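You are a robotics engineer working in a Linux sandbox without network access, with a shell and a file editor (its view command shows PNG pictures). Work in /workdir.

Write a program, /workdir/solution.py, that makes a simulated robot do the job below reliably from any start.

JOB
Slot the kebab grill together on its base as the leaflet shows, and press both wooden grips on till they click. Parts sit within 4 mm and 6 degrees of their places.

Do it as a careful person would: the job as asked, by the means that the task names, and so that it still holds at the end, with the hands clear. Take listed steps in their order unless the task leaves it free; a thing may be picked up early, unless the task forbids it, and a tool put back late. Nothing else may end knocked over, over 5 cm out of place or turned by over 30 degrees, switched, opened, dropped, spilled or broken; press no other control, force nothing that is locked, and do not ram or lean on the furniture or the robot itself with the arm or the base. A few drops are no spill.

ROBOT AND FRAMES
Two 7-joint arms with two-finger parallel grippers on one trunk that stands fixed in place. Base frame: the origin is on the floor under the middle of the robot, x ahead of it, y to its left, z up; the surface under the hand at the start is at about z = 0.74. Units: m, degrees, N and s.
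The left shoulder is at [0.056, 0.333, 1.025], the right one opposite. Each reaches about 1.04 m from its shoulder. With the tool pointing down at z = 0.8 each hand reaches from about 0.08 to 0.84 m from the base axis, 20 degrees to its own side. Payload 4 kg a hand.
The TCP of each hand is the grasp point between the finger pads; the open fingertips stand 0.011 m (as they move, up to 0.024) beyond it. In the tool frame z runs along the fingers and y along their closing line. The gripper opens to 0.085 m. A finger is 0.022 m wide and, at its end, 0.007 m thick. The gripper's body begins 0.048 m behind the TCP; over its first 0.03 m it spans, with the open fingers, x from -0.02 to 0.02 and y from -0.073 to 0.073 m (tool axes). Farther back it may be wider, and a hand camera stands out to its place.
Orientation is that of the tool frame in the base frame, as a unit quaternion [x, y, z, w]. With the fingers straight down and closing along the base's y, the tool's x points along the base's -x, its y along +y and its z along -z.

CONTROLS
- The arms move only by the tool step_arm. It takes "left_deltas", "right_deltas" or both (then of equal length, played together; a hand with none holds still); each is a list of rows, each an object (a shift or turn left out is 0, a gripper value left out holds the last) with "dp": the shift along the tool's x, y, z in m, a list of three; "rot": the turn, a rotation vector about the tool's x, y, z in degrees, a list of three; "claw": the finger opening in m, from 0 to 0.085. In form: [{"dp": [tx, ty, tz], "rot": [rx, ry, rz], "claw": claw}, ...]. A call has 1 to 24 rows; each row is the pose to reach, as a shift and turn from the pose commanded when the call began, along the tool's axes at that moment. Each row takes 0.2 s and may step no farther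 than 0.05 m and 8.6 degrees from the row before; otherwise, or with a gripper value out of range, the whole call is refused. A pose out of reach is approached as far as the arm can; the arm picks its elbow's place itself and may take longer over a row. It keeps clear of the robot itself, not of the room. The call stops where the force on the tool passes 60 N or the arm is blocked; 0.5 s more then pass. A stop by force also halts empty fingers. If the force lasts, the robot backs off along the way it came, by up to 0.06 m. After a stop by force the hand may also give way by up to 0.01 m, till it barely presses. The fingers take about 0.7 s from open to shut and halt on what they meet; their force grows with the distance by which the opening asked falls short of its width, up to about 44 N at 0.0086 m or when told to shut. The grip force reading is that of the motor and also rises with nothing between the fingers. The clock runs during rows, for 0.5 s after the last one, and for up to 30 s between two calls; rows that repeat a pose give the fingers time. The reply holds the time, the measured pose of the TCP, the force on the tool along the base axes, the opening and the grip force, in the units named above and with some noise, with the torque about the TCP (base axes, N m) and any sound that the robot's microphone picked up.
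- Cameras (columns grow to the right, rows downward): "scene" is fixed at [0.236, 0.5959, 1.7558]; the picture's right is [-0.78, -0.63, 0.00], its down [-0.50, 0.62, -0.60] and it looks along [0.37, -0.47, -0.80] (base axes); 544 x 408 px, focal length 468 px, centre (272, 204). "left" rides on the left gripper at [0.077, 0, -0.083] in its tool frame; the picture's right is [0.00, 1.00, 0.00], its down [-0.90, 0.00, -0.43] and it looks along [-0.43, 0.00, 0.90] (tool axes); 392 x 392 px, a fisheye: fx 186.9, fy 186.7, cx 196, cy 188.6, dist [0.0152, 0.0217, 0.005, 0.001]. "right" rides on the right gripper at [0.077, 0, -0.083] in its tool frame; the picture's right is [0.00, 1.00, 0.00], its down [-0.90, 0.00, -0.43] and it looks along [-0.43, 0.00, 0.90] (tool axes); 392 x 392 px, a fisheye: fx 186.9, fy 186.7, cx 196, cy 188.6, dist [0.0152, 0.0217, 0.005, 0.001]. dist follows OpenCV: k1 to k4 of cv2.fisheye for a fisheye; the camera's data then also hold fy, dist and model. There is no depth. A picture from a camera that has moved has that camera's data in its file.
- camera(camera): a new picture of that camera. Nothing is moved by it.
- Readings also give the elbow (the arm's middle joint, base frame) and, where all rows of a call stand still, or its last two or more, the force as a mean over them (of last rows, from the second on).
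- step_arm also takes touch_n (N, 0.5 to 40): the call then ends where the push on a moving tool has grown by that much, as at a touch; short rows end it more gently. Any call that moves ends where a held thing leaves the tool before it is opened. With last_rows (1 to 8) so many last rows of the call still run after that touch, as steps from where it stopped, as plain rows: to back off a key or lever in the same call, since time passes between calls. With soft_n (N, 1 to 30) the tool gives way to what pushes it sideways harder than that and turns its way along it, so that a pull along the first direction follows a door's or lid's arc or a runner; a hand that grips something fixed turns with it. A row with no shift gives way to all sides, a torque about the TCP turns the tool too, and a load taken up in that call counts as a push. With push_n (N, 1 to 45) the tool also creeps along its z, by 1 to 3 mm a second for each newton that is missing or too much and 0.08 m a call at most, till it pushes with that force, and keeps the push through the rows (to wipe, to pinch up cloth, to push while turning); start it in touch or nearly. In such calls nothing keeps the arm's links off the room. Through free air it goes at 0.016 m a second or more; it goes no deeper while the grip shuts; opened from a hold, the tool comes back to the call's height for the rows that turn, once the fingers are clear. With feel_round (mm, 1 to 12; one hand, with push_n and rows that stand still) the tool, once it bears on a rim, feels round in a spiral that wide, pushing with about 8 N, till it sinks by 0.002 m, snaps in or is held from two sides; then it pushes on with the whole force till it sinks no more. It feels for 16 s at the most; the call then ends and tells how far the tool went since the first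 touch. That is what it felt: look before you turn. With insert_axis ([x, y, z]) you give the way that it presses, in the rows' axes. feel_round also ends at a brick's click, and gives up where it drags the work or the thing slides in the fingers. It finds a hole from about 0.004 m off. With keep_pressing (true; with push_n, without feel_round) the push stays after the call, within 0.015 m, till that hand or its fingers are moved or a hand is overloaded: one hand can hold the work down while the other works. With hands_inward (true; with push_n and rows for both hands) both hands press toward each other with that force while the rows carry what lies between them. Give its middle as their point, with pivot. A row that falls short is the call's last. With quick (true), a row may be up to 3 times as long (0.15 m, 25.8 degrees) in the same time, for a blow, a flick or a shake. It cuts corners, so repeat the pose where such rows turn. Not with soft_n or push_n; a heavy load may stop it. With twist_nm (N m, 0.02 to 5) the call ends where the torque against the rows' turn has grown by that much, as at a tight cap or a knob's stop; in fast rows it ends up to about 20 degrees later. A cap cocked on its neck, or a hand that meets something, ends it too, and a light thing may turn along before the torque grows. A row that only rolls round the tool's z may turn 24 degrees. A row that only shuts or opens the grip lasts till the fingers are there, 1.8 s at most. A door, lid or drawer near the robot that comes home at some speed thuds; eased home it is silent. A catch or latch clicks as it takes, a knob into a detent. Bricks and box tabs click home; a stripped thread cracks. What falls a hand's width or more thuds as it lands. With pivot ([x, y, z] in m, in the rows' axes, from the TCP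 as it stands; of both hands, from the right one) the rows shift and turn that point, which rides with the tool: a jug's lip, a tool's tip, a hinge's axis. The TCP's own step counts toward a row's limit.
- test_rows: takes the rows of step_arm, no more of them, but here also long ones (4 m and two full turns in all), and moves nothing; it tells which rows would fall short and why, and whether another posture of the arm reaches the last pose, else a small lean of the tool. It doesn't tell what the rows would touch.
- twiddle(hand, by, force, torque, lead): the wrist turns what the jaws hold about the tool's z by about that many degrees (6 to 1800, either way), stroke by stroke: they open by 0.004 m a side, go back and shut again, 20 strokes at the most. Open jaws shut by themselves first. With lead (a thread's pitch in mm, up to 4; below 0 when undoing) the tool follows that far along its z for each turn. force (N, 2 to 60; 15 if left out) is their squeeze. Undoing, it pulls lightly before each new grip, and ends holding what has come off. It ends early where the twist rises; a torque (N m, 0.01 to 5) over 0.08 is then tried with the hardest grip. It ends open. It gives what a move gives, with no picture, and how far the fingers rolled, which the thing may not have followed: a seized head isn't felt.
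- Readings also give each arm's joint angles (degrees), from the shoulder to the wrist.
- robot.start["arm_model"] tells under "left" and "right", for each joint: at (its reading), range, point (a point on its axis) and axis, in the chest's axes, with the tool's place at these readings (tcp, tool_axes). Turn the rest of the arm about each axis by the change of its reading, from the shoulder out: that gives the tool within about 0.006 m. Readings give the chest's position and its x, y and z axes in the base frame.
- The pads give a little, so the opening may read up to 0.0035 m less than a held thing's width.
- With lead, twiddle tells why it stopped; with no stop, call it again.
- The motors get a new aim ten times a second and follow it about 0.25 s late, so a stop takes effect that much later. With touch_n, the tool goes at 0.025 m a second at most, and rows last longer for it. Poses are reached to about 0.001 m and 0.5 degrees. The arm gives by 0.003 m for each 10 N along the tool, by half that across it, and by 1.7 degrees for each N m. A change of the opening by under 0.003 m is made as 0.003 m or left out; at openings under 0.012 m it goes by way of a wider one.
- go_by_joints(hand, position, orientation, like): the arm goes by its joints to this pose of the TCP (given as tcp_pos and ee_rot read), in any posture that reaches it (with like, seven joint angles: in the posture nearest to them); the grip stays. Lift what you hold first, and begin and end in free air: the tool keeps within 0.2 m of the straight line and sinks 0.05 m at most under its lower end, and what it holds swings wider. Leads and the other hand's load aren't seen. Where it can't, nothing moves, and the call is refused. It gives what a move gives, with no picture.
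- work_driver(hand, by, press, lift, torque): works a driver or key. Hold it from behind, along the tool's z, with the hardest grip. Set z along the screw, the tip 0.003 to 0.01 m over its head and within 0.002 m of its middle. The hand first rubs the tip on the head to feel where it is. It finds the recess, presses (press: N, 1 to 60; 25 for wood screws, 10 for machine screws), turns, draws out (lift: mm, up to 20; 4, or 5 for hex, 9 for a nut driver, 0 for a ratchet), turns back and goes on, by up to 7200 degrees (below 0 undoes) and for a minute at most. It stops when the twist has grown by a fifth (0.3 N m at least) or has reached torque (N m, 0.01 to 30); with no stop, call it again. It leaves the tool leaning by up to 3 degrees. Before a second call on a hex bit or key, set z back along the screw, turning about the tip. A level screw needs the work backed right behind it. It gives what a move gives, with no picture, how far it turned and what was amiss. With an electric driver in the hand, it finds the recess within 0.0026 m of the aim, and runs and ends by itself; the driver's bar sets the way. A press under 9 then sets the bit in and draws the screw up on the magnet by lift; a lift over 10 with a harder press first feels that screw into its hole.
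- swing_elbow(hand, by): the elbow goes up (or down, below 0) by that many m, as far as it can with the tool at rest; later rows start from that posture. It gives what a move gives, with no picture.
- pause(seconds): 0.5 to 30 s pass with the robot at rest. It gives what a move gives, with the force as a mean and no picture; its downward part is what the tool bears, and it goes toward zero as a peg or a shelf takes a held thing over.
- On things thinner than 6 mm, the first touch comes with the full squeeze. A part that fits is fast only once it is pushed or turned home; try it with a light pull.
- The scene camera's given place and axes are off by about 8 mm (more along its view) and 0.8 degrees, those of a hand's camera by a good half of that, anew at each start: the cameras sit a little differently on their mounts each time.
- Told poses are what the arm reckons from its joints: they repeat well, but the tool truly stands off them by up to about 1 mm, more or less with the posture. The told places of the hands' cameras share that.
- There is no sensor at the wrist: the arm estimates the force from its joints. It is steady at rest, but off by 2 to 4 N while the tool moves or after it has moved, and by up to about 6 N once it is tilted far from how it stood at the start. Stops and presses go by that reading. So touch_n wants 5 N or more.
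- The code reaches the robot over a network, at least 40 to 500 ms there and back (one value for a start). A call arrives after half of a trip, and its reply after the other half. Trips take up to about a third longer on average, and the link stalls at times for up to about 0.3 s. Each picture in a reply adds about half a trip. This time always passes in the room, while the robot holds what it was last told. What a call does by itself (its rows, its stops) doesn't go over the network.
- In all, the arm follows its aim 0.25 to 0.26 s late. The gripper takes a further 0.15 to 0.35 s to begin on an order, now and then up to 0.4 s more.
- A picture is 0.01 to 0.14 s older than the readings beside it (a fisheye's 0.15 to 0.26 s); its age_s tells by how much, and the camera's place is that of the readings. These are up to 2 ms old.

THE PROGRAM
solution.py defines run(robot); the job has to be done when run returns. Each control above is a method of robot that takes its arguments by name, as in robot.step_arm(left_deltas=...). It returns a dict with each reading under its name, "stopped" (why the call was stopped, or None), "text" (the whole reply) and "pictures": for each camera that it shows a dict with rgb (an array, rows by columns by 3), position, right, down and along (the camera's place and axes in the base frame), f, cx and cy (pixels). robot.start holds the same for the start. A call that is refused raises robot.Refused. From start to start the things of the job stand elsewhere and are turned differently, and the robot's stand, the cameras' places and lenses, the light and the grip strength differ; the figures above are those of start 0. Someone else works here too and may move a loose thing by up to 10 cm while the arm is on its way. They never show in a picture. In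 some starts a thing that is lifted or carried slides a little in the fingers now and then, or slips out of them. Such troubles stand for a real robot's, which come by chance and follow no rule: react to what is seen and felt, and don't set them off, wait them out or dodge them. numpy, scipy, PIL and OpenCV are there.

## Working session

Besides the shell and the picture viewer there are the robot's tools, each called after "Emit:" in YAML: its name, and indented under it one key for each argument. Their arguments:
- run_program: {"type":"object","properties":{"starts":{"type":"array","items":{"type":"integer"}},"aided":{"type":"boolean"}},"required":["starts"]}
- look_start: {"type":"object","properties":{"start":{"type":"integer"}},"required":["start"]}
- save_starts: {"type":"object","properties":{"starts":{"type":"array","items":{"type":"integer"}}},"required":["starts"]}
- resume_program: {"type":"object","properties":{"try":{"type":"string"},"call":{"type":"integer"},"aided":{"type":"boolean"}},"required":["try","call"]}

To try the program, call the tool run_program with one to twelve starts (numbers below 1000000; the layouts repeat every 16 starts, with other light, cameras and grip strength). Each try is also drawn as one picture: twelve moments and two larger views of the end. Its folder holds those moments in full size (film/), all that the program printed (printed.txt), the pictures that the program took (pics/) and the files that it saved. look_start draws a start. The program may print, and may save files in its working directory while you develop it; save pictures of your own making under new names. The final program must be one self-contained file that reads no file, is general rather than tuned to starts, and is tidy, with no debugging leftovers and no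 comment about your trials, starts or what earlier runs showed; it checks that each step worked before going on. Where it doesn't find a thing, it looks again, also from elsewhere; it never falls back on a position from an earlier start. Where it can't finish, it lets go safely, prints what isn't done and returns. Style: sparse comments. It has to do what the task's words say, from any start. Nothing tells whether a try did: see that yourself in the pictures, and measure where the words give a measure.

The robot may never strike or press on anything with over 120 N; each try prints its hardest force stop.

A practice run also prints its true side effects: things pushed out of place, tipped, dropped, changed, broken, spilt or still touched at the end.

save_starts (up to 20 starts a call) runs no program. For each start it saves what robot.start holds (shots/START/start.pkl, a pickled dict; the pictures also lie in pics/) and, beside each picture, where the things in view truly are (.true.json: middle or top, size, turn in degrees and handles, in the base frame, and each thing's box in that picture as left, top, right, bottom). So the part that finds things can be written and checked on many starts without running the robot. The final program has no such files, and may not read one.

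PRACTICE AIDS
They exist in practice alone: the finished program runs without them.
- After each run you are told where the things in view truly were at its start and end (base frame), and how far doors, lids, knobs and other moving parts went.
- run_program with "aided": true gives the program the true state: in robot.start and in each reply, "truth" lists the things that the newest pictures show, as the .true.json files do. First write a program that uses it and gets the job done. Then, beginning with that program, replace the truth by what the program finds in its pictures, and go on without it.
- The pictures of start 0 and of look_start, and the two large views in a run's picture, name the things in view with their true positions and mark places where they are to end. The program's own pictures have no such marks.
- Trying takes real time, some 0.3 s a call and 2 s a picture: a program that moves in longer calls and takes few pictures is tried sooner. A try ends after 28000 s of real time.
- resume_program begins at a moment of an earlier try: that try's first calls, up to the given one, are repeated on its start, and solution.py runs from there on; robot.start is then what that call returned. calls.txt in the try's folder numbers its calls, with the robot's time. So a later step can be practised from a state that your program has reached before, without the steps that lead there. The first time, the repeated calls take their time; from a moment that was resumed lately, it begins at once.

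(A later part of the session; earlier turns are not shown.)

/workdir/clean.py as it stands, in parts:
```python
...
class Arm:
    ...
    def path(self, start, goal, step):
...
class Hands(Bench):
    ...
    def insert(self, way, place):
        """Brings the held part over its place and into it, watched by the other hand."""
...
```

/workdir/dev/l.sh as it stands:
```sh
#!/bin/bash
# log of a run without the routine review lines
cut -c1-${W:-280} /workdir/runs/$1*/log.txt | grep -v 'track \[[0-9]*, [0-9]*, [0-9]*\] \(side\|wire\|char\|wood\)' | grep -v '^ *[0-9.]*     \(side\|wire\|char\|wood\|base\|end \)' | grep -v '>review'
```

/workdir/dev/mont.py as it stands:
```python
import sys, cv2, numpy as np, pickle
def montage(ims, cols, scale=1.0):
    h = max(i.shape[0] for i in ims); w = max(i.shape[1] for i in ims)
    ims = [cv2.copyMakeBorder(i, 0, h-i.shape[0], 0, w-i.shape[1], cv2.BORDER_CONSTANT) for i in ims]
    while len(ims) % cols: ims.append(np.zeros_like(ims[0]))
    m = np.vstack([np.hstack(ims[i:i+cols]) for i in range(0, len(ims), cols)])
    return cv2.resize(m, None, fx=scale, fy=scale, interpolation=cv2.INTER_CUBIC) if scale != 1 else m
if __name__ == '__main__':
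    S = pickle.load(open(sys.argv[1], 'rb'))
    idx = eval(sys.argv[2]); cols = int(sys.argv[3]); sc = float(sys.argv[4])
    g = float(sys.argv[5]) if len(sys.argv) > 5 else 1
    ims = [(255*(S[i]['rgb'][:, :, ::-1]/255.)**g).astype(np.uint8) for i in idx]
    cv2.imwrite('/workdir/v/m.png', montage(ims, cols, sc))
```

```bash
cd /workdir; for r in runs/028_*; do echo "== $r"; grep 'DROP\|fallen\|rescue\|hand_over\|SETBACK\|ENOUGH\|GIVEUP\|<take.*w80\|Error' $r/log.txt | cut -c1-170; done
```

```text
== runs/028_start0
 546.7   DROP end plate [0.7151 0.1097 1.0637]
 546.7  SETBACK Trouble('dropped on purpose') [('grill base', [0.614, 0.027, 0.758], 177.0, 0), (' end plate', [0.632, 0.154, 0.801], -116.0, 57), (' end plate', [0.499, 
 677.5   fallen end plate None
 677.5   fallen wooden grip None
 677.5  SETBACK Trouble('the end plate is not to be seen') [('grill base', [0.614, 0.027, 0.758], 177.0, 0), (' end plate', [0.632, 0.154, 0.801], -116.0, 57), (' end pla
 833.2   fallen end plate ('end [0.631 0.155 0.803] y150', '0.88', True, 'err [-1.   0.8  1.8] t57/57')
 833.2   fallen wooden grip ('wood[0.613 0.322 0.758] y91', '0.60', True, 'err [-62.4 147.3   7.2] t90/89')
 833.2  >rescue end [0.631 0.155 0.803] y150
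 893.3   >hand_over left end [0.631 0.154 0.803] y150 w3  lean33 c0.3 right end [0.48  0.05  0.986] y60 w3  lean66 c2.0
1058.2   DROP side plate [0.6167 0.2299 0.9946]
1058.2  SETBACK Trouble('dropped on purpose') [('grill base', [0.614, 0.026, 0.758], 177.0, 0), (' end plate', [0.732, 0.019, 0.827], 177.0, 2), (' end plate', [0.499, 0.
1189.2   fallen side plate ('side[0.634 0.23  0.778] y54', '0.95', True, 'err [-1.3  0.8  1.7] t91/92')
1189.2   fallen wooden grip ('wood[0.674 0.175 0.751] y0', '0.92', False, 'err [-1.1  0.4  0. ] t90/90')
1189.2  >rescue side[0.634 0.23  0.778] y54
1252.3  >rescue side[0.635 0.23  0.778] y54
1296.3   <take left side[0.634 0.23  0.778] y54 w80  lean2 c3.1 gap 0.0796 force 36.6 span 0.584 [ 11.  52.  -1.  76.   4.  52. 111.]
1296.3   >hand_over left side[0.634 0.23  0.778] y54 w80  lean2 c3.1 right side[ 0.48  -0.1    1.042] y-53 w3  lean39 c5.7
1410.3   TROUBLE in rescue the side plate does not go in
1410.3  SETBACK Trouble('the side plate does not go in') [('grill base', [0.614, 0.026, 0.758], 177.0, 0), (' end plate', [0.732, 0.019, 0.827], 177.0, 2), (' end plate',
1585.7   fallen side plate None
1585.7   fallen wooden grip ('wood[0.675 0.175 0.751] y0', '0.94', False, 'err [-0.3  0.3 -0.2] t90/90')
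1723.2  SETBACK Trouble('the side plate is not to be seen') [('grill base', [0.614, 0.026, 0.758], 177.0, 0), (' end plate', [0.73, 0.021, 0.827], 177.0, 1), (' end plate
1847.6   fallen side plate None
1847.6   fallen wooden grip ('wood[0.674 0.175 0.751] y-0', '0.96', False, 'err [-0.9  0.3 -0.1] t90/90')
1847.6  SETBACK Trouble('the side plate is not to be seen') [('grill base', [0.614, 0.026, 0.758], 177.0, 0), (' end plate', [0.73, 0.021, 0.827], 177.0, 1), (' end plate
1990.5   fallen side plate None
1990.5   fallen wooden grip ('wood[0.674 0.175 0.751] y-0', '0.94', False, 'err [-0.5  0.4 -0.1] t90/90')
1990.5  SETBACK Trouble('the side plate is not to be seen') [('grill base', [0.614, 0.026, 0.758], 177.0, 0), (' end plate', [0.729, 0.021, 0.827], 177.0, 0), (' end plat
1990.5  GIVEUP
1990.5  if setbacks > 2: L('GIVEUP'); raise SystemError('giveup') < job.work(attempt, setbacks) SystemError: giveup
== runs/028_start1
 190.4   DROP end plate [0.5823 0.215  1.0631]
 190.4  SETBACK Trouble('dropped on purpose') [('grill base', [0.555, 0.038, 0.758], -90.0, 0), (' end plate', [0.532, 0.39, 0.827], 0.0, 0), (' end plate', [0.655, 0.167
 303.6   fallen end plate ('end [0.656 0.168 0.77 ] y-117', '0.92', True, 'err [0.7 1.  1. ] t108/108')
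 303.6  >rescue end [0.656 0.168 0.77 ] y-117
 361.2   >hand_over left end [0.656 0.167 0.77 ] y-117 w3  lean21 c1.2 right end [ 0.48  -0.1    1.005] y150 w3  lean0 c0.0
 683.6   DROP side plate [0.4784 0.2519 0.9952]
 683.6  SETBACK Trouble('dropped on purpose') [('grill base', [0.555, 0.038, 0.758], -90.0, 0), (' end plate', [0.555, 0.153, 0.827], -90.0, 0), (' end plate', [0.555, -0
 789.3   fallen side plate ('side[0.49  0.236 0.77 ] y25', '0.92', True, 'err [ 0.9 -0.1  1.3] t77/76')
 789.3  >rescue side[0.49  0.236 0.77 ] y25
 841.3   <take left side[0.49  0.236 0.771] y24 w80  lean16 c3.5 gap 0.0795 force 22.7 span 0.377 [  0.  38.  -8. 120. -15.   9. -15.]
 841.3   >hand_over left side[0.49  0.236 0.771] y24 w80  lean16 c3.5 right side[ 0.58  -0.1    0.957] y30 w3  lean51 c5.7
1007.0   TROUBLE in rescue the right arm was held up: None
1007.0  SETBACK Trouble('the right arm was held up: None') [('grill base', [0.553, 0.036, 0.758], -90.0, 0), (' end plate', [0.557, 0.152, 0.834], -89.0, 5), (' end plate
1127.8   fallen end plate ('end [ 0.545 -0.083  0.828] y-180', '0.67', False, 'err [ 0.  -3.3 -8.2] t7/7')
1127.8   fallen end plate None
1127.8   fallen side plate ('side[0.485 0.034 0.849] y-91', '0.78', True, 'err [-0.1  0.1  1.1] t6/173')
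1127.8   fallen wooden grip ('wood[0.404 0.026 0.751] y171', '0.89', False, 'err [1.4 1.4 0.1] t90/90')
1166.8  SETBACK Trouble('the end plate is out of reach') [('grill base', [0.552, 0.035, 0.758], -90.0, 0), (' end plate', [0.55, 0.15, 0.836], -90.0, 6), (' end plate', [
1278.2   fallen end plate None
1278.2   fallen side plate None
1278.2   fallen wooden grip ('wood[0.404 0.025 0.751] y-7', '0.82', False, 'err [ 0.9 -0.1  0.2] t90/90')
1278.2  SETBACK Trouble('the end plate is not to be seen') [('grill base', [0.552, 0.035, 0.758], -90.0, 0), (' end plate', [0.55, 0.15, 0.836], -90.0, 6), (' end plate',
1408.8   fallen end plate ('end [0.55  0.15  0.836] y0', '0.75', True, 'err [-0.1  0.3 -0.2] t6/6')
1408.8   fallen end plate None
1408.8   fallen side plate ('side[0.485 0.034 0.846] y89', '0.75', True, 'err [-0.1  0.1 -1.6] t6/6')
1408.8   fallen wooden grip ('wood[0.404 0.026 0.751] y172', '0.82', False, 'err [1.  1.4 0. ] t90/90')
1467.7  SETBACK Trouble('the part slipped out of the fingers') [('grill base', [0.553, 0.043, 0.758], -90.0, 0), (' end plate', [0.547, 0.158, 0.836], -90.0, 7), (' end p
1473.8  GIVEUP
1473.8  if setbacks > 2: L('GIVEUP'); raise SystemError('giveup') < job.work(attempt, setbacks) SystemError: giveup
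== runs/028_start12
 230.3   DROP end plate [0.5186 0.0518 1.0642]
 230.3  SETBACK Trouble('dropped on purpose') [('grill base', [0.571, -0.021, 0.758], -163.0, 0), (' end plate', [0.582, 0.29, 0.827], 0.0, 0), (' end plate', [0.481, -0.
 346.1   fallen end plate ('end [ 0.481 -0.004  0.774] y157', '0.86', True, 'err [ 0.3 -0.4  1.2] t91/91')
 346.1  >rescue end [ 0.481 -0.004  0.774] y157
 400.6   >hand_over left end [ 0.48  -0.005  0.773] y158 w3  lean13 c0.1 right end [ 0.58  -0.1    1.034] y-143 w3  lean50 c0.0
 653.5   DROP side plate [0.5207 0.1032 0.9939]
 653.5  SETBACK Trouble('dropped on purpose') [('grill base', [0.571, -0.021, 0.758], -163.0, 0), (' end plate', [0.679, 0.013, 0.827], -163.0, 2), (' end plate', [0.459,
 769.4   fallen side plate ('side[0.406 0.188 0.748] y106', '0.68', True, 'err [-0.4  1.1  0.1] t81/81')
 769.4   fallen wooden grip ('wood[0.352 0.127 0.751] y95', '0.92', False, 'err [ 0.4 -0.5 -0.1] t90/90')
 769.4  >rescue side[0.406 0.188 0.748] y106
 769.4   TROUBLE in rescue the side plate lies where it cannot be taken
 769.4  SETBACK Trouble('the side plate lies where it cannot be taken') [('grill base', [0.571, -0.021, 0.758], -163.0, 0), (' end plate', [0.679, 0.013, 0.827], -163.0, 
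 901.0   fallen side plate ('side[0.415 0.191 0.753] y105', '0.68', True, 'err [9.5 4.  4.8] t81/103')
 901.0   fallen wooden grip ('wood[0.354 0.127 0.751] y94', '0.79', False, 'err [ 1.5 -0.6 -0. ] t90/90')
 901.0  >rescue side[0.415 0.191 0.753] y105
 963.5  >rescue side[0.416 0.193 0.753] y106
 963.5   TROUBLE in rescue the side plate lies where it cannot be taken
 963.5  SETBACK Trouble('the side plate lies where it cannot be taken') [('grill base', [0.571, -0.021, 0.758], -163.0, 0), (' end plate', [0.679, 0.013, 0.827], -163.0, 
 974.8  GIVEUP
 974.8  if setbacks > 2: L('GIVEUP'); raise SystemError('giveup') < job.work(attempt, setbacks) SystemError: giveup
== runs/028_start2
 190.7  SETBACK Trouble('the part slipped out of the fingers') [('grill base', [0.663, -0.05, 0.758], -96.0, 0), (' end plate', [0.682, 0.29, 0.827], 0.0, 0), (' end plat
 295.1   fallen wooden grip ('wood[ 0.827 -0.074  0.751] y22', '0.96', False, 'err [ 1.2 -0.5  0.2] t90/90')
 522.3   DROP end plate [ 0.6534 -0.0492  1.0664]
 522.3  SETBACK Trouble('dropped on purpose') [('grill base', [0.663, -0.05, 0.758], -96.0, 0), (' end plate', [0.619, -0.062, 0.768], -6.0, 88), (' end plate', [0.676, 0
 620.0   fallen end plate ('end [ 0.619 -0.061  0.769] y144', '0.93', True, 'err [0.4 0.5 0.8] t88/88')
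 620.0  >rescue end [ 0.619 -0.061  0.769] y144
 672.8   >hand_over left end [ 0.62  -0.062  0.768] y144 w3  lean5 c0.4 right end [ 0.48  -0.1    1.005] y150 w3  lean0 c0.0
 782.0   DROP side plate [0.6051 0.069  0.9954]
 782.0  SETBACK Trouble('dropped on purpose') [('grill base', [0.663, -0.051, 0.758], -96.0, 0), (' end plate', [0.65, -0.167, 0.827], 84.0, 2), (' end plate', [0.675, 0.
 889.6   fallen side plate ('side[0.612 0.202 0.797] y89', '0.84', True, 'err [ 1.6 -0.3  0.6] t98/98')
 889.6  >rescue side[0.612 0.202 0.797] y89
 960.8   >hand_over left side[0.611 0.202 0.796] y89 w3  lean71 c3.7 right side[ 0.58  -0.1    1.021] y-30 w3  lean90 c0.0
1190.7  ENOUGH
1190.7  SETBACK SystemError('enough') [('grill base', [0.663, -0.051, 0.758], -96.0, 0), (' end plate', [0.65, -0.165, 0.827], 84.0, 0), (' end plate', [0.676, 0.063, 0.8
1196.8  if len(j.fitted) >= _STOP: L('ENOUGH'); raise SystemError('enough') < self.step() < _w3(j, attempt, setbacks) < job.work(attempt, setbacks) SystemError: enough
== runs/028_start3
 279.6   DROP end plate [ 0.6697 -0.036   1.0668]
 279.6  SETBACK Trouble('dropped on purpose') [('grill base', [0.655, -0.024, 0.758], -91.0, 0), (' end plate', [0.682, 0.29, 0.827], 0.0, 0), (' end plate', [0.625, -0.0
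 387.3   fallen end plate None
 449.2  SETBACK Trouble('the part slipped out of the fingers') [('grill base', [0.655, -0.024, 0.758], -91.0, 0), (' end plate', [0.685, 0.293, 0.827], 0.0, 2), (' end pl
 564.6   fallen end plate ('end [0.684 0.295 0.827] y90', '0.83', False, 'err [-0.8  1.6  0.1] t2/2')
 564.6   fallen end plate None
 687.3  SETBACK Trouble('the end plate is not to be seen') [('grill base', [0.655, -0.024, 0.758], -91.0, 0), (' end plate', [0.656, 0.091, 0.827], -91.0, 0), (' end plat
 793.6   fallen end plate ('end [ 0.624 -0.051  0.768] y-36', '0.90', True, 'err [-0.8 -1.   1.3] t88/88')
 793.6  >rescue end [ 0.624 -0.051  0.768] y-36
 846.7   >hand_over left end [ 0.624 -0.05   0.769] y-36 w3  lean4 c0.0 right end [ 0.48  -0.1    1.005] y0 w3  lean0 c0.0
1093.8   DROP side plate [0.5761 0.0785 0.9942]
1093.8  SETBACK Trouble('dropped on purpose') [('grill base', [0.655, -0.024, 0.758], -91.0, 0), (' end plate', [0.656, 0.091, 0.827], -91.0, 0), (' end plate', [0.652, -
1194.5   fallen side plate ('side[0.542 0.036 0.767] y-23', '0.97', True, 'err [-0.2  0.3  1.3] t94/94')
1194.5  >rescue side[0.542 0.036 0.767] y-23
1252.1   <take right side[0.543 0.036 0.767] y-23 w80  lean12 c4.8 gap 0.0794 force 19.9 span 0.550 [ 44.  51.   3.  84.  10.  36. 108.]
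1252.1   >hand_over right side[0.543 0.036 0.767] y-23 w80  lean12 c4.8 left side[ 0.58  -0.1    0.957] y150 w3  lean51 c5.7
1424.9   TROUBLE in rescue the left arm was held up: None
1424.9  SETBACK Trouble('the left arm was held up: None') [('grill base', [0.648, -0.019, 0.758], -92.0, 0), (' end plate', [0.654, 0.093, 0.832], -92.0, 3), (' end plate
1544.0   fallen end plate ('end [0.646 0.102 0.836] y178', '0.80', True, 'err [-0.4  1.1 -0.1] t6/6')
1544.0   fallen end plate ('end [ 0.638 -0.129  0.831] y-2', '0.70', True, 'err [-0.7 -0.7 -0.5] t3/3')
1544.0   fallen side plate ('side[ 0.578 -0.013  0.85 ] y88', '0.86', True, 'err [-1.3 -0.9  3.6] t5/5')
1599.2  SETBACK Trouble('the left arm was held up: None') [('grill base', [0.639, -0.014, 0.758], -92.0, 0), (' end plate', [0.647, 0.099, 0.839], -92.0, 3), (' end plate
1715.0   fallen end plate ('end [0.643 0.104 0.827] y178', '0.60', False, 'err [0.8 1.1 0.2] t0/0')
1715.0   fallen end plate ('end [ 0.635 -0.127  0.827] y178', '0.62', False, 'err [ 0.5 -0.2  0.1] t0/0')
1715.0   fallen side plate ('side[ 0.574 -0.009  0.833] y88', '0.98', True, 'err [0.1 0.5 0.7] t0/0')
1715.0  ENOUGH
1715.0  SETBACK SystemError('enough') [('grill base', [0.639, -0.012, 0.758], -92.0, 0), (' end plate', [0.642, 0.103, 0.827], -92.0, 0), (' end plate', [0.635, -0.127, 0
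1715.0  if len(j.fitted) >= _STOP: L('ENOUGH'); raise SystemError('enough') < self.step() < _w3(j, attempt, setbacks) < job.work(attempt, setbacks) SystemError: enough
== runs/028_start5
 254.8   DROP end plate [0.5836 0.3347 1.0643]
 254.8  SETBACK Trouble('dropped on purpose') [('grill base', [0.58, 0.068, 0.758], 85.0, 0), (' end plate', [0.698, 0.405, 0.764], 147.0, 90), (' end plate', [0.57, -0.0
 361.2   fallen end plate ('end [0.698 0.405 0.764] y147', '0.93', True, 'err [-0.1  0.3 -0.2] t90/90')
 361.2  >rescue end [0.698 0.405 0.764] y147
 415.4   >hand_over left end [0.698 0.405 0.765] y147 w3  lean14 c0.0 right end [ 0.48  -0.1    1.034] y-53 w3  lean29 c1.5
 560.4   DROP side plate [0.5406 0.2378 0.9947]
 560.4  SETBACK Trouble('dropped on purpose') [('grill base', [0.58, 0.068, 0.758], 85.0, 0), (' end plate', [0.592, 0.18, 0.827], 85.0, 2), (' end plate', [0.57, -0.046,
 678.6   fallen side plate ('side[0.484 0.268 0.782] y-93', '0.88', True, 'err [-2.2 -0.1 -0.1] t37/144')
 678.6  >rescue side[0.484 0.268 0.782] y-93
 729.1   <take right side[0.482 0.263 0.785] y-93 w80  lean55 c13.3 gap 0.0799 force 25.0 span 0.607 [ 78.  67.   7.  70.  67.  51. -40.]
 729.1   >hand_over right side[0.482 0.263 0.785] y-93 w80  lean55 c13.3 left side[0.48  0.05  0.957] y150 w3  lean50 c5.0
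 989.8   TROUBLE in rescue the side plate does not go in
 989.8  SETBACK Trouble('the side plate does not go in') [('grill base', [0.581, 0.068, 0.758], 85.0, 0), (' end plate', [0.592, 0.185, 0.827], 85.0, 2), (' end plate', [
1123.2   fallen side plate ('side[0.485 0.25  0.761] y-6', '0.94', True, 'err [-0.2 -0.8  1.1] t116/117')
1123.2  >rescue side[0.485 0.25  0.761] y-6
1123.2   TROUBLE in rescue the side plate lies where it cannot be taken
1123.2  SETBACK Trouble('the side plate lies where it cannot be taken') [('grill base', [0.581, 0.068, 0.758], 85.0, 0), (' end plate', [0.592, 0.18, 0.827], 85.0, 2), ('
1123.2  GIVEUP
1123.2  if setbacks > 2: L('GIVEUP'); raise SystemError('giveup') < job.work(attempt, setbacks) SystemError: giveup
== runs/028_start7
 257.9   DROP end plate [ 0.5528 -0.0503  1.0656]
 257.9  SETBACK Trouble('dropped on purpose') [('grill base', [0.597, -0.117, 0.758], 77.0, 0), (' end plate', [0.56, -0.137, 0.767], 167.0, 87), (' end plate', [0.623, -
 358.8   fallen end plate ('end [ 0.559 -0.136  0.77 ] y125', '0.93', True, 'err [-1.   1.2  2.5] t87/88')
 358.8  >rescue end [ 0.559 -0.136  0.77 ] y125
 407.6   >hand_over left end [ 0.561 -0.137  0.768] y125 w3  lean4 c0.0 right end [ 0.48  -0.1    1.005] y150 w3  lean0 c0.0
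 521.0   DROP side plate [0.5309 0.0558 0.9949]
 521.0  SETBACK Trouble('dropped on purpose') [('grill base', [0.597, -0.117, 0.758], 77.0, 0), (' end plate', [0.57, -0.232, 0.827], -103.0, 2), (' end plate', [0.623, -
 629.5   fallen side plate ('side[0.512 0.071 0.792] y86', '0.76', False, 'err [0.4 2.1 4.6] t3/3')
 834.8  ENOUGH
 834.8  SETBACK SystemError('enough') [('grill base', [0.597, -0.117, 0.758], 77.0, 0), (' end plate', [0.571, -0.229, 0.827], -103.0, 0), (' end plate', [0.623, -0.005, 
 840.5  if len(j.fitted) >= _STOP: L('ENOUGH'); raise SystemError('enough') < self.step() < _w3(j, attempt, setbacks) < job.work(attempt, setbacks) SystemError: enough
== runs/028_start8
 251.6   DROP end plate [0.5296 0.2831 1.0653]
 251.6  SETBACK Trouble('dropped on purpose') [('grill base', [0.567, 0.119, 0.758], 172.0, 0), (' end plate', [0.697, 0.312, 0.765], 179.0, 90), (' end plate', [0.682, 0
 349.0   fallen end plate ('end [0.697 0.312 0.766] y-1', '0.91', True, 'err [-0.1 -0.4  1.3] t90/90')
 349.0  >rescue end [0.697 0.312 0.766] y-1
 401.0   >hand_over left end [0.697 0.311 0.766] y-1 w3  lean16 c1.2 right end [0.48  0.05  1.034] y157 w3  lean50 c0.0
 425.2    TROUBLE in hand_over the end plate hangs askew in the fingers
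 425.2   TROUBLE in rescue the end plate hangs askew in the fingers
 425.2  SETBACK Trouble('the end plate hangs askew in the fingers') [('grill base', [0.567, 0.119, 0.758], 172.0, 0), (' end plate', [0.481, 0.047, 1.032], -85.0, 51), ('
 557.3   fallen end plate ('end [0.697 0.31  0.766] y-1', '0.91', True, 'err [ 0.1 -0.1  1.1] t90/90')
 557.3  >rescue end [0.697 0.31  0.766] y-1
 607.1   >hand_over left end [0.697 0.31  0.765] y-1 w3  lean16 c1.2 right end [ 0.48  -0.1    1.034] y-173 w3  lean50 c0.0
 918.4   DROP side plate [0.5439 0.1796 0.9956]
 918.4  SETBACK Trouble('dropped on purpose') [('grill base', [0.567, 0.119, 0.758], 172.0, 0), (' end plate', [0.451, 0.134, 0.827], -8.0, 1), (' end plate', [0.679, 0.1
1017.9   fallen side plate ('side[0.555 0.227 0.833] y35', '0.90', True, 'err [-0.  -0.6  1.4] t65/64')
1017.9  >rescue side[0.555 0.227 0.833] y35
1073.2   <take left side[0.557 0.228 0.833] y35 w80  lean44 c1.2 gap 0.08 force 19.8 span 0.549 [-14.  53.  -3.  84. -42.  68.  -8.]
1073.2   >hand_over left side[0.557 0.228 0.833] y35 w80  lean44 c1.2 right side[ 0.58  -0.1    0.957] y0 w3  lean51 c5.7
1141.6   TROUBLE in rescue the side plate does not go in
1141.6  SETBACK Trouble('the side plate does not go in') [('grill base', [0.567, 0.119, 0.758], 172.0, 0), (' end plate', [0.452, 0.133, 0.827], -8.0, 0), (' end plate', 
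1261.5   fallen side plate ('side[0.552 0.228 0.779] y-0', '0.96', True, 'err [ 0.3 -1.6 -0.7] t0/0')
1261.5  >rescue side[0.552 0.228 0.779] y-0
1298.7   TROUBLE in rescue the right arm was held up: None
1298.7  SETBACK Trouble('the right arm was held up: None') [('grill base', [0.567, 0.119, 0.758], 173.0, 0), (' end plate', [0.452, 0.133, 0.827], -7.0, 0), (' end plate'
1309.0  GIVEUP
1309.0  if setbacks > 2: L('GIVEUP'); raise SystemError('giveup') < job.work(attempt, setbacks) SystemError: giveup
```

```bash
cd /workdir && for s in 0 1 8; do echo "=== $s"; W=330 dev/l.sh 028_start$s/../028_start$s 2>/dev/null | awk '/hand_over.*side/{p=1} p{print} /SETBACK/{if(p) exit}' | grep -v 'track.*base' | cut -c1-330; done
```

```text
=== 0
1296.3   >hand_over left side[0.634 0.23  0.778] y54 w80  lean2 c3.1 right side[ 0.48  -0.1    1.042] y-53 w3  lean39 c5.7
1325.9    track [67, 68] side[ 0.482 -0.096  1.043] y-53 side 0.91/350 err [ 0.8  1.1 -1.5] t50/50
1337.9   >install right side[ 0.482 -0.096  1.043] y-53 w3  lean39 c5.7 P[ 0.    -0.065  0.052] y0
1358.7    <vantage P[0.577 0.292 0.97 ] y-0 cpu 0
1370.3    gauge #69 off [-17.5  -0.5 -83.6] [-0.04  5.91 -0.15] slid [0. 0. 0.] [0. 0. 0.] side 0.91/252 base 0.96/108 end  0.59/60 end  0.80/134 err [-2.5  0.   0.9] t6/6
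1378.9    gauge #71 off [ -6.1   0.8 -85.5] [ 0.23  2.83 -0.14] slid [0. 0. 0.] [0. 0. 0.] side 0.88/249 base 0.85/123 end  0.58/51 end  0.82/127 err [-2.  -1.1  1.1] t3/3
1386.5    gauge #73 off [ -7.7  -0.4 -85.2] [-0.04  3.53 -0.14] slid [0. 0. 0.] [0. 0. 0.] side 0.89/256 base 0.95/116 end  0.57/38 end  0.82/127 err [-2.2 -0.6  0.9] t3/4
1394.3    gauge #75 off [ -7.4  -0.2 -85.6] [-0.24  3.43  0.29] slid [0. 0. 0.] [0. 0. 0.] side 0.88/264 base 0.95/126 end  0.57/33 end  0.83/129 err [-1.9 -1.   0.3] t3/3
1402.2    gauge #77 off [ -7.5   0.  -86.3] [-0.19  3.54  0.08] slid [0. 0. 0.] [0. 0. 0.] side 0.89/267 base 0.93/122 end  0.59/37 end  0.81/127 err [-1.8 -0.1  0.9] t3/4
1410.3    gauge #79 off [ -7.6  -0.  -84.7] [0.14 3.5  0.48] slid [0. 0. 0.] [0. 0. 0.] side 0.88/264 base 0.95/121 end  0.56/35 end  0.79/123 err [-2.2 -0.9  1.1] t3/4
1410.3    TROUBLE in install the side plate does not go in
1410.3   TROUBLE in rescue the side plate does not go in
1410.3  SETBACK Trouble('the side plate does not go in') [('grill base', [0.614, 0.026, 0.758], 177.0, 0), (' end plate', [0.732, 0.019, 0.827], 177.0, 2), (' end plate', [0.499, 0.033, 0.827], 177.0, 0), ('side plate', [0.554, 0.341, 0.792], -90.0, 0), ('side plate', [0.62, 0.091, 0.915], -4.0, 4), ('coal plate', [0.571, -0.324
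=== 1
 841.3   >hand_over left side[0.49  0.236 0.771] y24 w80  lean16 c3.5 right side[ 0.58  -0.1    0.957] y30 w3  lean51 c5.7
 859.2    track [56, 57] side[ 0.578 -0.097  0.961] y30 side 0.87/304 err [0.3 0.1 0.3] t50/50
 869.2   >install right side[ 0.578 -0.097  0.961] y30 w3  lean51 c5.7 P[0.    0.065 0.052] y0
 880.7    <vantage P[0.291 0.079 0.97 ] y-90 cpu 0
 895.2    gauge #58 off [ 32.    0.5 -69.3] [ -0.21 -15.24   0.07] slid [0. 0. 0.] [0. 0. 0.] side 0.94/271 base 0.97/116 end  0.53/41 end  0.81/121 side 0.88/143 err [ 1.5 -0.4 -0.1] t15/15
 907.2    <vantage P[0.331 0.078 0.97 ] y-90 cpu 0
 922.5    gauge #60 off [ 32.2   0.5 -70.6] [  0.23 -15.4    0.21] slid [0. 0. 0.] [0. 0. 0.] side 0.93/282 base 0.96/100 end  0.41/35 end  0.75/126 side 0.91/128 err [ 0.8 -0.8  1.1] t15/15
 935.6    <vantage P[0.331 0.077 0.97 ] y-90 cpu 0
 948.3    gauge #62 off [ 23.8  -0.2 -75.5] [ -0.32 -10.49   0.21] slid [0. 0. 0.] [0. 0. 0.] side 0.92/278 base 0.96/92 end  0.43/33 end  0.73/113 side 0.91/107 err [ 0.6 -0.7  0.7] t11/10
 954.1    gauge #64 off [  0.4  -0.1 -87.5] [ 0.18 -0.25 -0.18] slid [0. 0. 0.] [0. 0. 0.] side 0.96/300 base 0.96/88 end  0.43/26 end  0.76/103 side 0.91/90 err [ 1.1 -0.9  0.2] t1/0
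1003.5    steps False 192.9:-1.6 190.7:-2.5 188.2:-1.8 186.3:-2.4 184.6:-3.1 182.4:-2.7 180.1:-2.5 172.3:-3.4 164.3:-2.1 156.7:-2.7 154.3:-1.7 152.7:-1.9 150.7:-0.3 148.4:-2.4 146.2:-3.7 144.5:-2.4 142.0:-1.3 141.5:1.7 137.7:10.3 140.2:-0.6 141.1:-1.6~ 140.3:-0.5 137.4:13.9 138.9:-0.8 139.3:1.4~ 139.3:4.3 137.3:19.3 137.6:3.8 13
1007.0      * SHORT right from [ 0.4906 -0.0225  0.8767] to [ 0.4906 -0.0225  0.9413] [ 0.02  0.81 -0.59] at [ 0.4949 -0.0284  0.919 ] [ 0.01  0.82 -0.58] off 3.0 14 [-10.  40. -24. 108. -63.  45. 131.] [  8.  34.   0. 108. -72.  57. 136.]
1007.0    TROUBLE in install the right arm was held up: None
1007.0   TROUBLE in rescue the right arm was held up: None
1007.0  SETBACK Trouble('the right arm was held up: None') [('grill base', [0.553, 0.036, 0.758], -90.0, 0), (' end plate', [0.557, 0.152, 0.834], -89.0, 5), (' end plate', [0.555, -0.078, 0.829], -90.0, 2), ('side plate', [0.62, 0.037, 0.833], -91.0, 3), ('side plate', [0.494, 0.038, 0.866], -91.0, 5), ('coal plate', [0.397, -0
=== 8
1073.2   >hand_over left side[0.557 0.228 0.833] y35 w80  lean44 c1.2 right side[ 0.58  -0.1    0.957] y0 w3  lean51 c5.7
1090.4    track [74, 75] side[ 0.58  -0.097  0.961] y-0 side 0.96/292 err [ 1.  -1.2  0.4] t49/49
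1099.8   >install right side[ 0.58  -0.097  0.961] y-0 w3  lean51 c5.7 P[0.    0.065 0.052] y0
1108.8    <vantage P[0.518 0.254 0.97 ] y-0 cpu 0
1117.9    gauge #76 off [ 15.1  -0.8 -79.9] [-0.35 -6.71 -0.21] slid [0. 0. 0.] [0. 0. 0.] side 0.90/271 base 0.95/133 end  0.69/186 end  0.68/88 side 0.93/267 err [ 0.4 -1.7  0.7] t7/7
1122.8    gauge #78 off [  4.9  -0.7 -85.5] [-0.14 -2.22 -0.35] slid [0. 0. 0.] [0. 0. 0.] side 0.97/254 base 0.95/145 end  0.73/183 end  0.62/90 side 0.90/263 err [ 0.6 -1.5  0.3] t2/2
1127.4    gauge #80 off [  5.9   0.1 -85.5] [-0.12 -2.62  0.38] slid [0. 0. 0.] [0. 0. 0.] side 0.95/255 base 0.94/143 end  0.74/189 end  0.67/84 side 0.90/259 err [ 0.3 -1.3 -0. ] t3/3
1132.3    gauge #82 off [  6.   -0.3 -85.7] [-0.26 -2.33  0.28] slid [0. 0. 0.] [0. 0. 0.] side 0.95/257 base 0.94/141 end  0.71/186 end  0.67/83 side 0.89/256 err [ 0.6 -1.   0.2] t2/2
1136.9    gauge #84 off [  5.4  -1.6 -85.5] [-0.42 -2.74 -0.16] slid [0. 0. 0.] [0. 0. 0.] side 0.97/256 base 0.93/140 end  0.72/184 end  0.69/76 side 0.89/251 err [ 0.5 -1.4 -0.2] t3/3
1141.6    gauge #86 off [ 11.5  -0.9 -82.9] [-0.17 -5.27 -0.23] slid [0. 0. 0.] [0. 0. 0.] side 0.93/255 base 0.93/140 end  0.72/174 end  0.71/75 side 0.89/249 err [ 0.8 -1.6 -0.3] t5/5
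1141.6    TROUBLE in install the side plate does not go in
1141.6   TROUBLE in rescue the side plate does not go in
1141.6  SETBACK Trouble('the side plate does not go in') [('grill base', [0.567, 0.119, 0.758], 172.0, 0), (' end plate', [0.452, 0.133, 0.827], -8.0, 0), (' end plate', [0.681, 0.103, 0.827], 173.0, 0), ('side plate', [0.575, 0.182, 0.832], 172.0, 0), ('side plate', [0.558, 0.055, 0.914], 172.0, 6), ('coal plate', [0.427, -0.23
```

```bash
cd /workdir && cat > dev/l.sh <<'EOF'
#!/bin/bash
# log of a run between two times, without the routine review lines
awk -v a=${2:-0} -v b=${3:-99999} '$1>=a && $1<=b' /workdir/runs/$1/log.txt | cut -c1-${W:-260} | grep -v 'track \[[0-9]*, [0-9]*, [0-9]*\] \(side\|wire\|char\|wood\)' | grep -v '^ *[0-9.]*     \(side\|wire\|char\|wood\|base\|end \)' | grep -v '>review'
EOF
dev/l.sh 028_start0 1410.3 1500; echo; dev/l.sh 028_start8 401 426;  dev/l.sh 028_start8 1261 1310; echo; dev/l.sh 028_start12 769 964 | grep -v SETB; for s in 12 5 0 3; do grep ' tour ' runs/028_start$s/log.txt | tr '\n' ' '; echo; done
```

```text
1410.3     track [79, 80] base[0.612 0.027 0.758] y177 base 0.94/122 end  0.62/35 end  0.76/127 err [-1.7  1.   0.4] t0/0 play [ 0.2 -0.1  0.   0.5  0.   0. ] [ 1.   0.1  0.  -1.9  0.  -0. ]
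1410.3    gauge #79 off [ -7.6  -0.  -84.7] [0.14 3.5  0.48] slid [0. 0. 0.] [0. 0. 0.] side 0.88/264 base 0.95/121 end  0.56/35 end  0.79/123 err [-2.2 -0.9  1.1] t3/4
1410.3    TROUBLE in install the side plate does not go in
1410.3   TROUBLE in rescue the side plate does not go in
1410.3  SETBACK Trouble('the side plate does not go in') [('grill base', [0.614, 0.026, 0.758], 177.0, 0), (' end plate', [0.732, 0.019, 0.827], 177.0, 2), (' end plate', [0.499, 0.033, 0.827], 177.0, 0), ('side plate', [0.554, 0.341, 0.792], -90.0, 0), ('side
1410.3  >let_go

 401.0   <take left end [0.697 0.311 0.766] y-1 w3  lean16 c1.2 gap 0.0032 force 21.0 span 0.696 [ 4. 68.  2. 38. -3. 90. -2.]
 401.0   >hand_over left end [0.697 0.311 0.766] y-1 w3  lean16 c1.2 right end [0.48  0.05  1.034] y157 w3  lean50 c0.0
 425.2    track [28, 29] end [0.481 0.05  1.034] y160 end  0.39/310 err [-0.3  3.3  2. ] t51/50
 425.2    TROUBLE in hand_over the end plate hangs askew in the fingers
 425.2   TROUBLE in rescue the end plate hangs askew in the fingers
 425.2  SETBACK Trouble('the end plate hangs askew in the fingers') [('grill base', [0.567, 0.119, 0.758], 172.0, 0), (' end plate', [0.481, 0.047, 1.032], -85.0, 51), (' end plate', [0.682, 0.103, 0.827], 173.0, 1), ('side plate', [0.454, 0.39, 0.792], -90.0,
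 425.2  >let_go
1261.5  tour 88
1261.5   track [88, 89, 90] base[0.567 0.119 0.758] y173 base 0.89/454 end  0.79/345 end  0.74/261 side 0.91/619 err [ 0.1 -0.4 -0.1] t0/0 play [ 0.5 -0.2  0.   0.2  0.  -0.1] [ 0.5  1.7 -0.1 -0.  -0.1  0.1]
1261.5    find side plate ('side[0.553 0.225 0.791] y-1', '0.65', 'err [ 1.4 -5.  10.6] t0/2')
1261.5   fallen side plate ('side[0.552 0.228 0.779] y-0', '0.96', True, 'err [ 0.3 -1.6 -0.7] t0/0')
1261.5  >rescue side[0.552 0.228 0.779] y-0
1291.5    track [96] side[0.551 0.226 0.779] y-0 side 0.75/76 err [-0.6 -3.6 -1.5] t0/4
1296.5      * SHORT right from [0.4942 0.1213 1.0109] to [0.3667 0.2275 0.97  ] [ 1.   -0.   -0.02] at [0.3848 0.2127 0.9761] [ 0.98 -0.   -0.21] off 10.8 15 [  93.   53.   10.   86.   78.   74. -134.] [  90.   61.    0.   82.   89.   89. -139.]
1298.7      * SHORT right from [0.3855 0.2123 1.04  ] to [0.3667 0.2275 0.97  ] [ 1.   -0.   -0.02] at [0.3777 0.2188 1.0116] [ 0.99 -0.01 -0.13] off 6.6 3 [  93.   53.    7.   84.   82.   80. -132.] [  90.   61.    0.   82.   89.   89. -139.]
1298.7    TROUBLE in take the right arm was held up: None
1298.7   TROUBLE in rescue the right arm was held up: None
1298.7  SETBACK Trouble('the right arm was held up: None') [('grill base', [0.567, 0.119, 0.758], 173.0, 0), (' end plate', [0.452, 0.133, 0.827], -7.0, 0), (' end plate', [0.68, 0.103, 0.827], 173.0, 0), ('side plate', [0.574, 0.181, 0.832], 173.0, 0), ('side
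1298.7  >let_go
1309.0  GIVEUP
1309.0  >let_go
1309.0  if setbacks > 2: L('GIVEUP'); raise SystemError('giveup') < job.work(attempt, setbacks) SystemError: giveup
1309.0  VERDICT BAD 8 worst 423.2 end [1 0 0] end [1 2 0] side[1 3 0] side[ 28 -43 -52] char[ 95 371 -55] wire[-149  375 -129] wood[  29  192 -149] t90 wood[ -55  189 -149] t90

 769.4  tour 41
 769.4   track [41, 42, 43] base[ 0.571 -0.02   0.759] y18 base 0.98/565 end  0.69/289 end  0.82/360 err [0.  0.8 0.7] t0/0 play [-0.9  0.2  0.1 -1.5  0.  -0. ] [-0.8 -0.4  0.1 -1.5 -0.  -0. ]
 769.4    find side plate None
 769.4   fallen side plate ('side[0.406 0.188 0.748] y106', '0.68', True, 'err [-0.4  1.1  0.1] t81/81')
 769.4    find wooden grip ('wood[0.352 0.127 0.751] y95', '0.92', 'err [ 0.4 -0.5 -0.1] t90/90')
 769.4   fallen wooden grip ('wood[0.352 0.127 0.751] y95', '0.92', False, 'err [ 0.4 -0.5 -0.1] t90/90')
 769.4  >rescue side[0.406 0.188 0.748] y106
 769.4   TROUBLE in rescue the side plate lies where it cannot be taken
 769.4  >let_go
 901.0  tour 49
 901.0   track [49, 50, 51] base[ 0.571 -0.02   0.758] y18 base 0.94/574 end  0.73/272 end  0.81/356 err [0.2 0.6 0.5] t0/0 play [-1.3  0.2  0.  -1.5  0.  -0.1] [-0.9 -0.4  0.  -1.5 -0.  -0. ]
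 901.0    find side plate None
 901.0   fallen side plate ('side[0.415 0.191 0.753] y105', '0.68', True, 'err [9.5 4.  4.8] t81/103')
 901.0    find wooden grip ('wood[0.354 0.127 0.751] y94', '0.79', 'err [ 1.5 -0.6 -0. ] t90/90')
 901.0   fallen wooden grip ('wood[0.354 0.127 0.751] y94', '0.79', False, 'err [ 1.5 -0.6 -0. ] t90/90')
 901.0  >rescue side[0.415 0.191 0.753] y105
 944.5    track [57] side[0.418 0.189 0.758] y105 side 0.69/130 err [12.4  2.   9.9] t81/103
 944.5    find side plate ('side[0.408 0.181 0.791] y105', '0.56', 'err [ 1.5 -6.4 43.5] t81/9')
 951.8    track [58] side[0.415 0.195 0.753] y106 side 0.63/239 err [9.2 7.6 4.5] t81/105
 951.8    track [57, 58] side[0.416 0.193 0.753] y106 side 0.67/372 err [9.7 6.4 4.8] t81/106
 959.2      * left [0.4211 0.1849 0.7634] F [ 0.1 -2.8  3.3] gap 0.0852 ["stopped in row 10 (left hand): the force on the tool changed by as much as was asked; the commanded pose now lies on the row's line, as far along as the tool go"] [  14.   44.   -2.  104
 963.5   <take none 1 gap 0.0852
 963.5  >rescue side[0.416 0.193 0.753] y106
 963.5   TROUBLE in rescue the side plate lies where it cannot be taken
 963.5  >let_go
 120.2  tour 0  346.1  tour 13  769.4  tour 41  901.0  tour 49 
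 113.3  tour 0  361.2  tour 18  678.6  tour 38 1123.2  tour 62 
 137.2  tour 0  677.5  tour 27  833.2  tour 35 1189.2  tour 55 1585.7  tour 81 1847.6  tour 97 1990.5  tour 105 
 122.7  tour 0  387.3  tour 15  564.6  tour 25  793.6  tour 43 1194.5  tour 71 1544.0  tour 91 1715.0  tour 101 
```

```bash
cd /workdir && cat > dev/mm.py <<'EOF'
# montage over runs: mm.py "[('run',[idx]),...]" cols scale
import sys; sys.path.insert(0,'/workdir/dev')
from mont import *
ims=[]
for run,idx in eval(sys.argv[1]):
    S=pickle.load(open(f'/workdir/runs/{run}/shots.pkl','rb'))
    ims+=[(255*(S[i]['rgb'][:290,:,::-1]/255.)**0.65).astype(np.uint8) for i in idx]
cv2.imwrite('/workdir/v/m.png',montage(ims,int(sys.argv[2]),float(sys.argv[3])))
EOF
python3 dev/mm.py "[('028_start12',[42,57,58]),('028_start5',[39,63,65]),('028_start3',[17,21,22]),('028_start8',[28,29,66])]" 3 1.3; grep -n 'step_arm\|go_by' runs/028_start0/calls.txt | awk -F: '$1>655 && $1<690' | cut -c1-150 | head -5; head -3 runs/028_start0/calls.txt
```

```text
656:656 1469.1 s step_arm
658:658 1471.4 s step_arm
659:659 1478.0 s go_by_joints
660:660 1479.4 s step_arm
661:661 1480.9 s step_arm
1 1.2 s step_arm
2 8.9 s go_by_joints
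3 10.3 s step_arm
```

View /workdir/v/m.png

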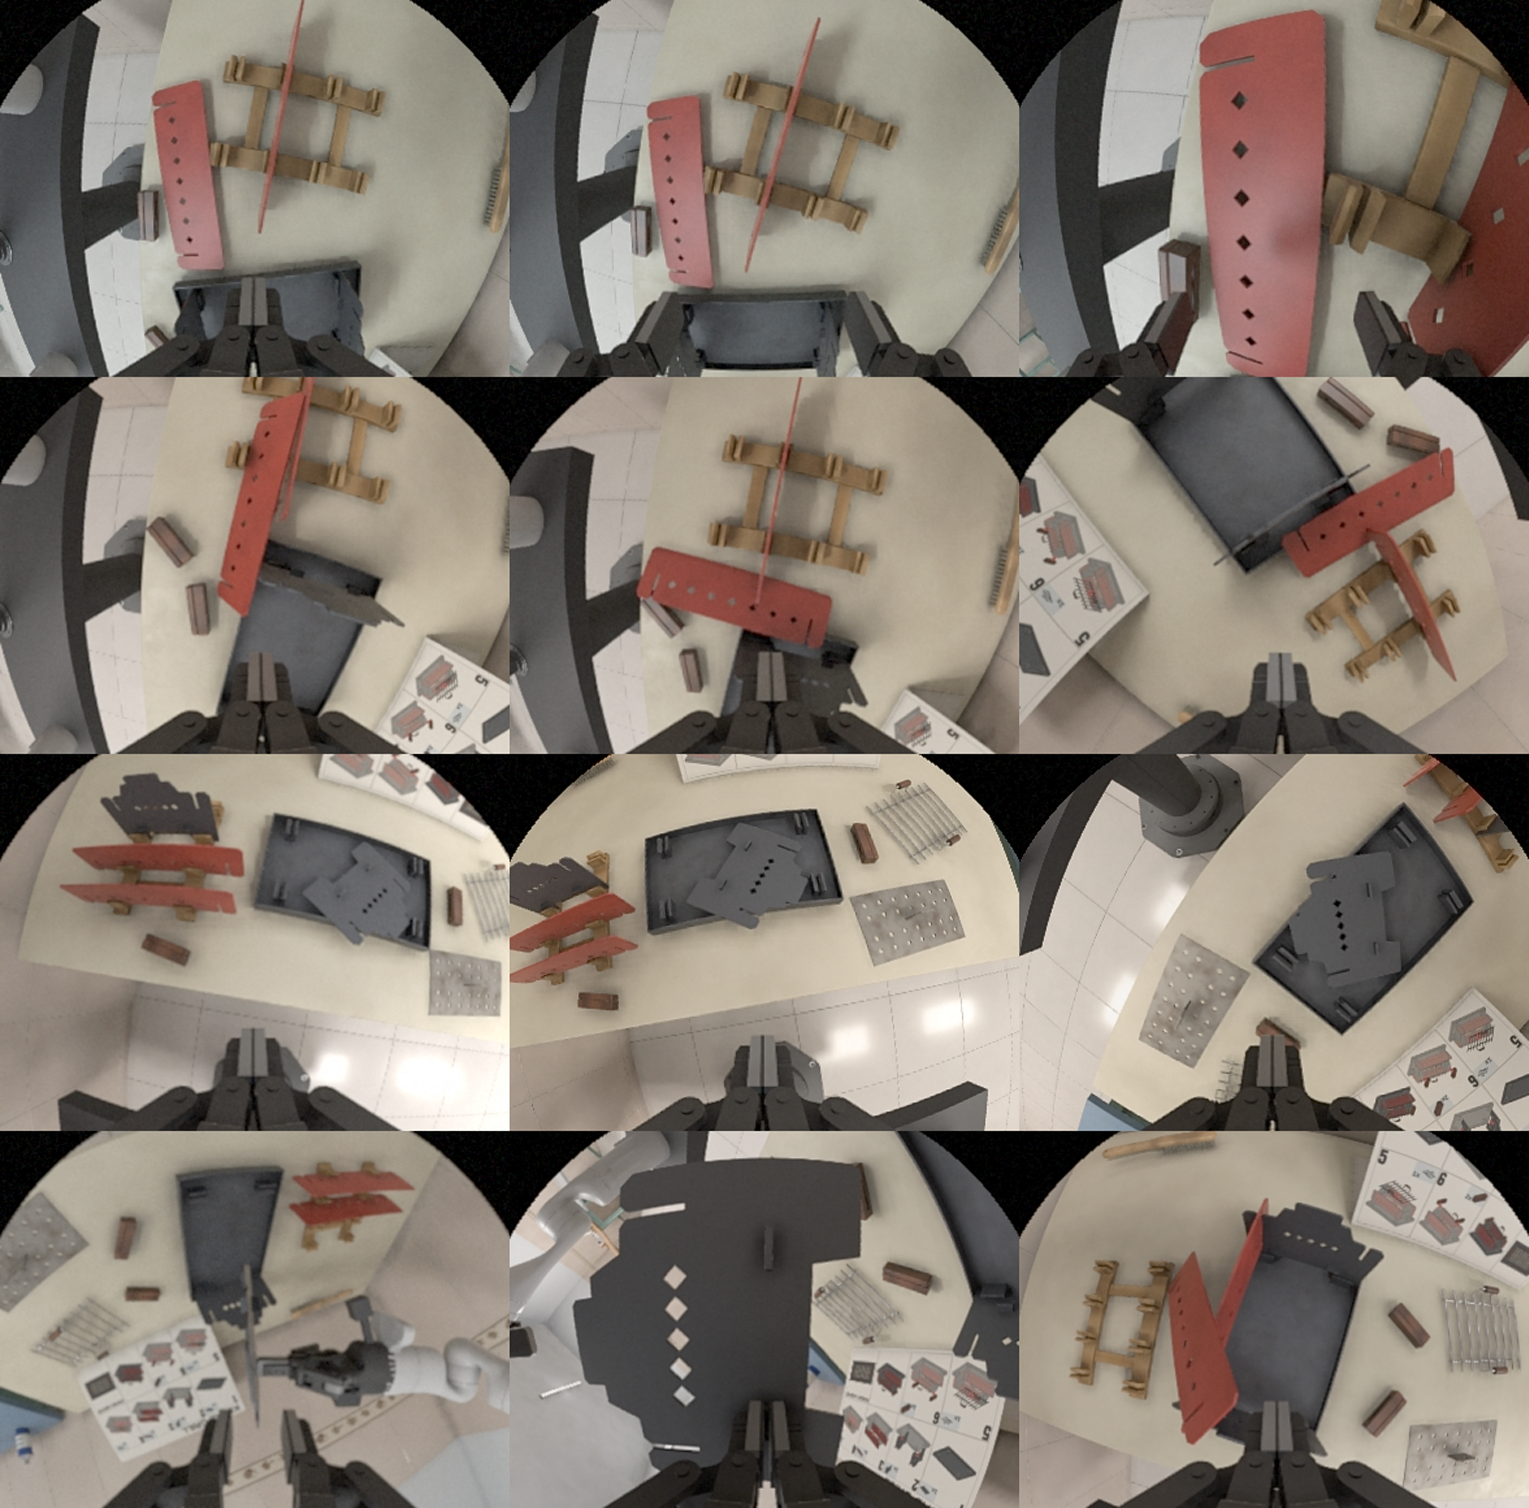

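```bash
cd /workdir && awk '$2>1409 && $2<1470' runs/028_start0/calls.txt | tr '\n' ';'; ls runs/028_start0/film; export OMP_NUM_THREADS=1; python3 dev/t25.py "[('028_start3',15,END),('028_start0',27,END)]"
```

```text
629 1410.3 s step_arm;630 1410.9 s camera;631 1411.7 s camera;632 1413.0 s camera;633 1414.6 s step_arm;634 1417.5 s go_by_joints;635 1418.9 s step_arm;636 1425.1 s step_arm;637 1428.5 s step_arm;638 1431.2 s step_arm;639 1433.3 s step_arm;640 1434.7 s step_arm;641 1436.5 s step_arm;642 1438.3 s step_arm;643 1440.2 s step_arm;644 1442.0 s step_arm;645 1443.8 s step_arm;646 1445.6 s step_arm;647 1447.5 s step_arm;648 1449.9 s step_arm;649 1456.7 s go_by_joints;650 1458.1 s step_arm;651 1459.6 s step_arm;652 1463.4 s go_by_joints;653 1464.8 s step_arm;654 1466.2 s step_arm;655 1467.6 s step_arm;656 1469.1 s step_arm;657 1469.6 s camera;00_0s.png
01_70s.png
02_129s.png
03_241s.png
04_383s.png
05_577s.png
06_876s.png
07_1059s.png
08_1306s.png
09_1570s.png
10_1864s.png
11_2010s.png
028_start3 15 [0.625, -0.05, 0.767] 88 -> None 24s
    true at ranks [] best false [([0.72, -0.01, 0.79], 0.56, 278, 473, 138, 0.72, 0.0), ([0.71, -0.02, 0.81], 0.55, 271, 500, 124, 0.72, 0.0)]
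028_start0 27 [0.632, 0.154, 0.801] 57 -> None 22s
    true at ranks [] best false [([0.73, 0.06, 0.8], 0.47, 280, 500, 126, 0.71, 0.0), ([0.73, 0.02, 0.8], 0.44, 228, 461, 40, 0.73, 0.0)]
```

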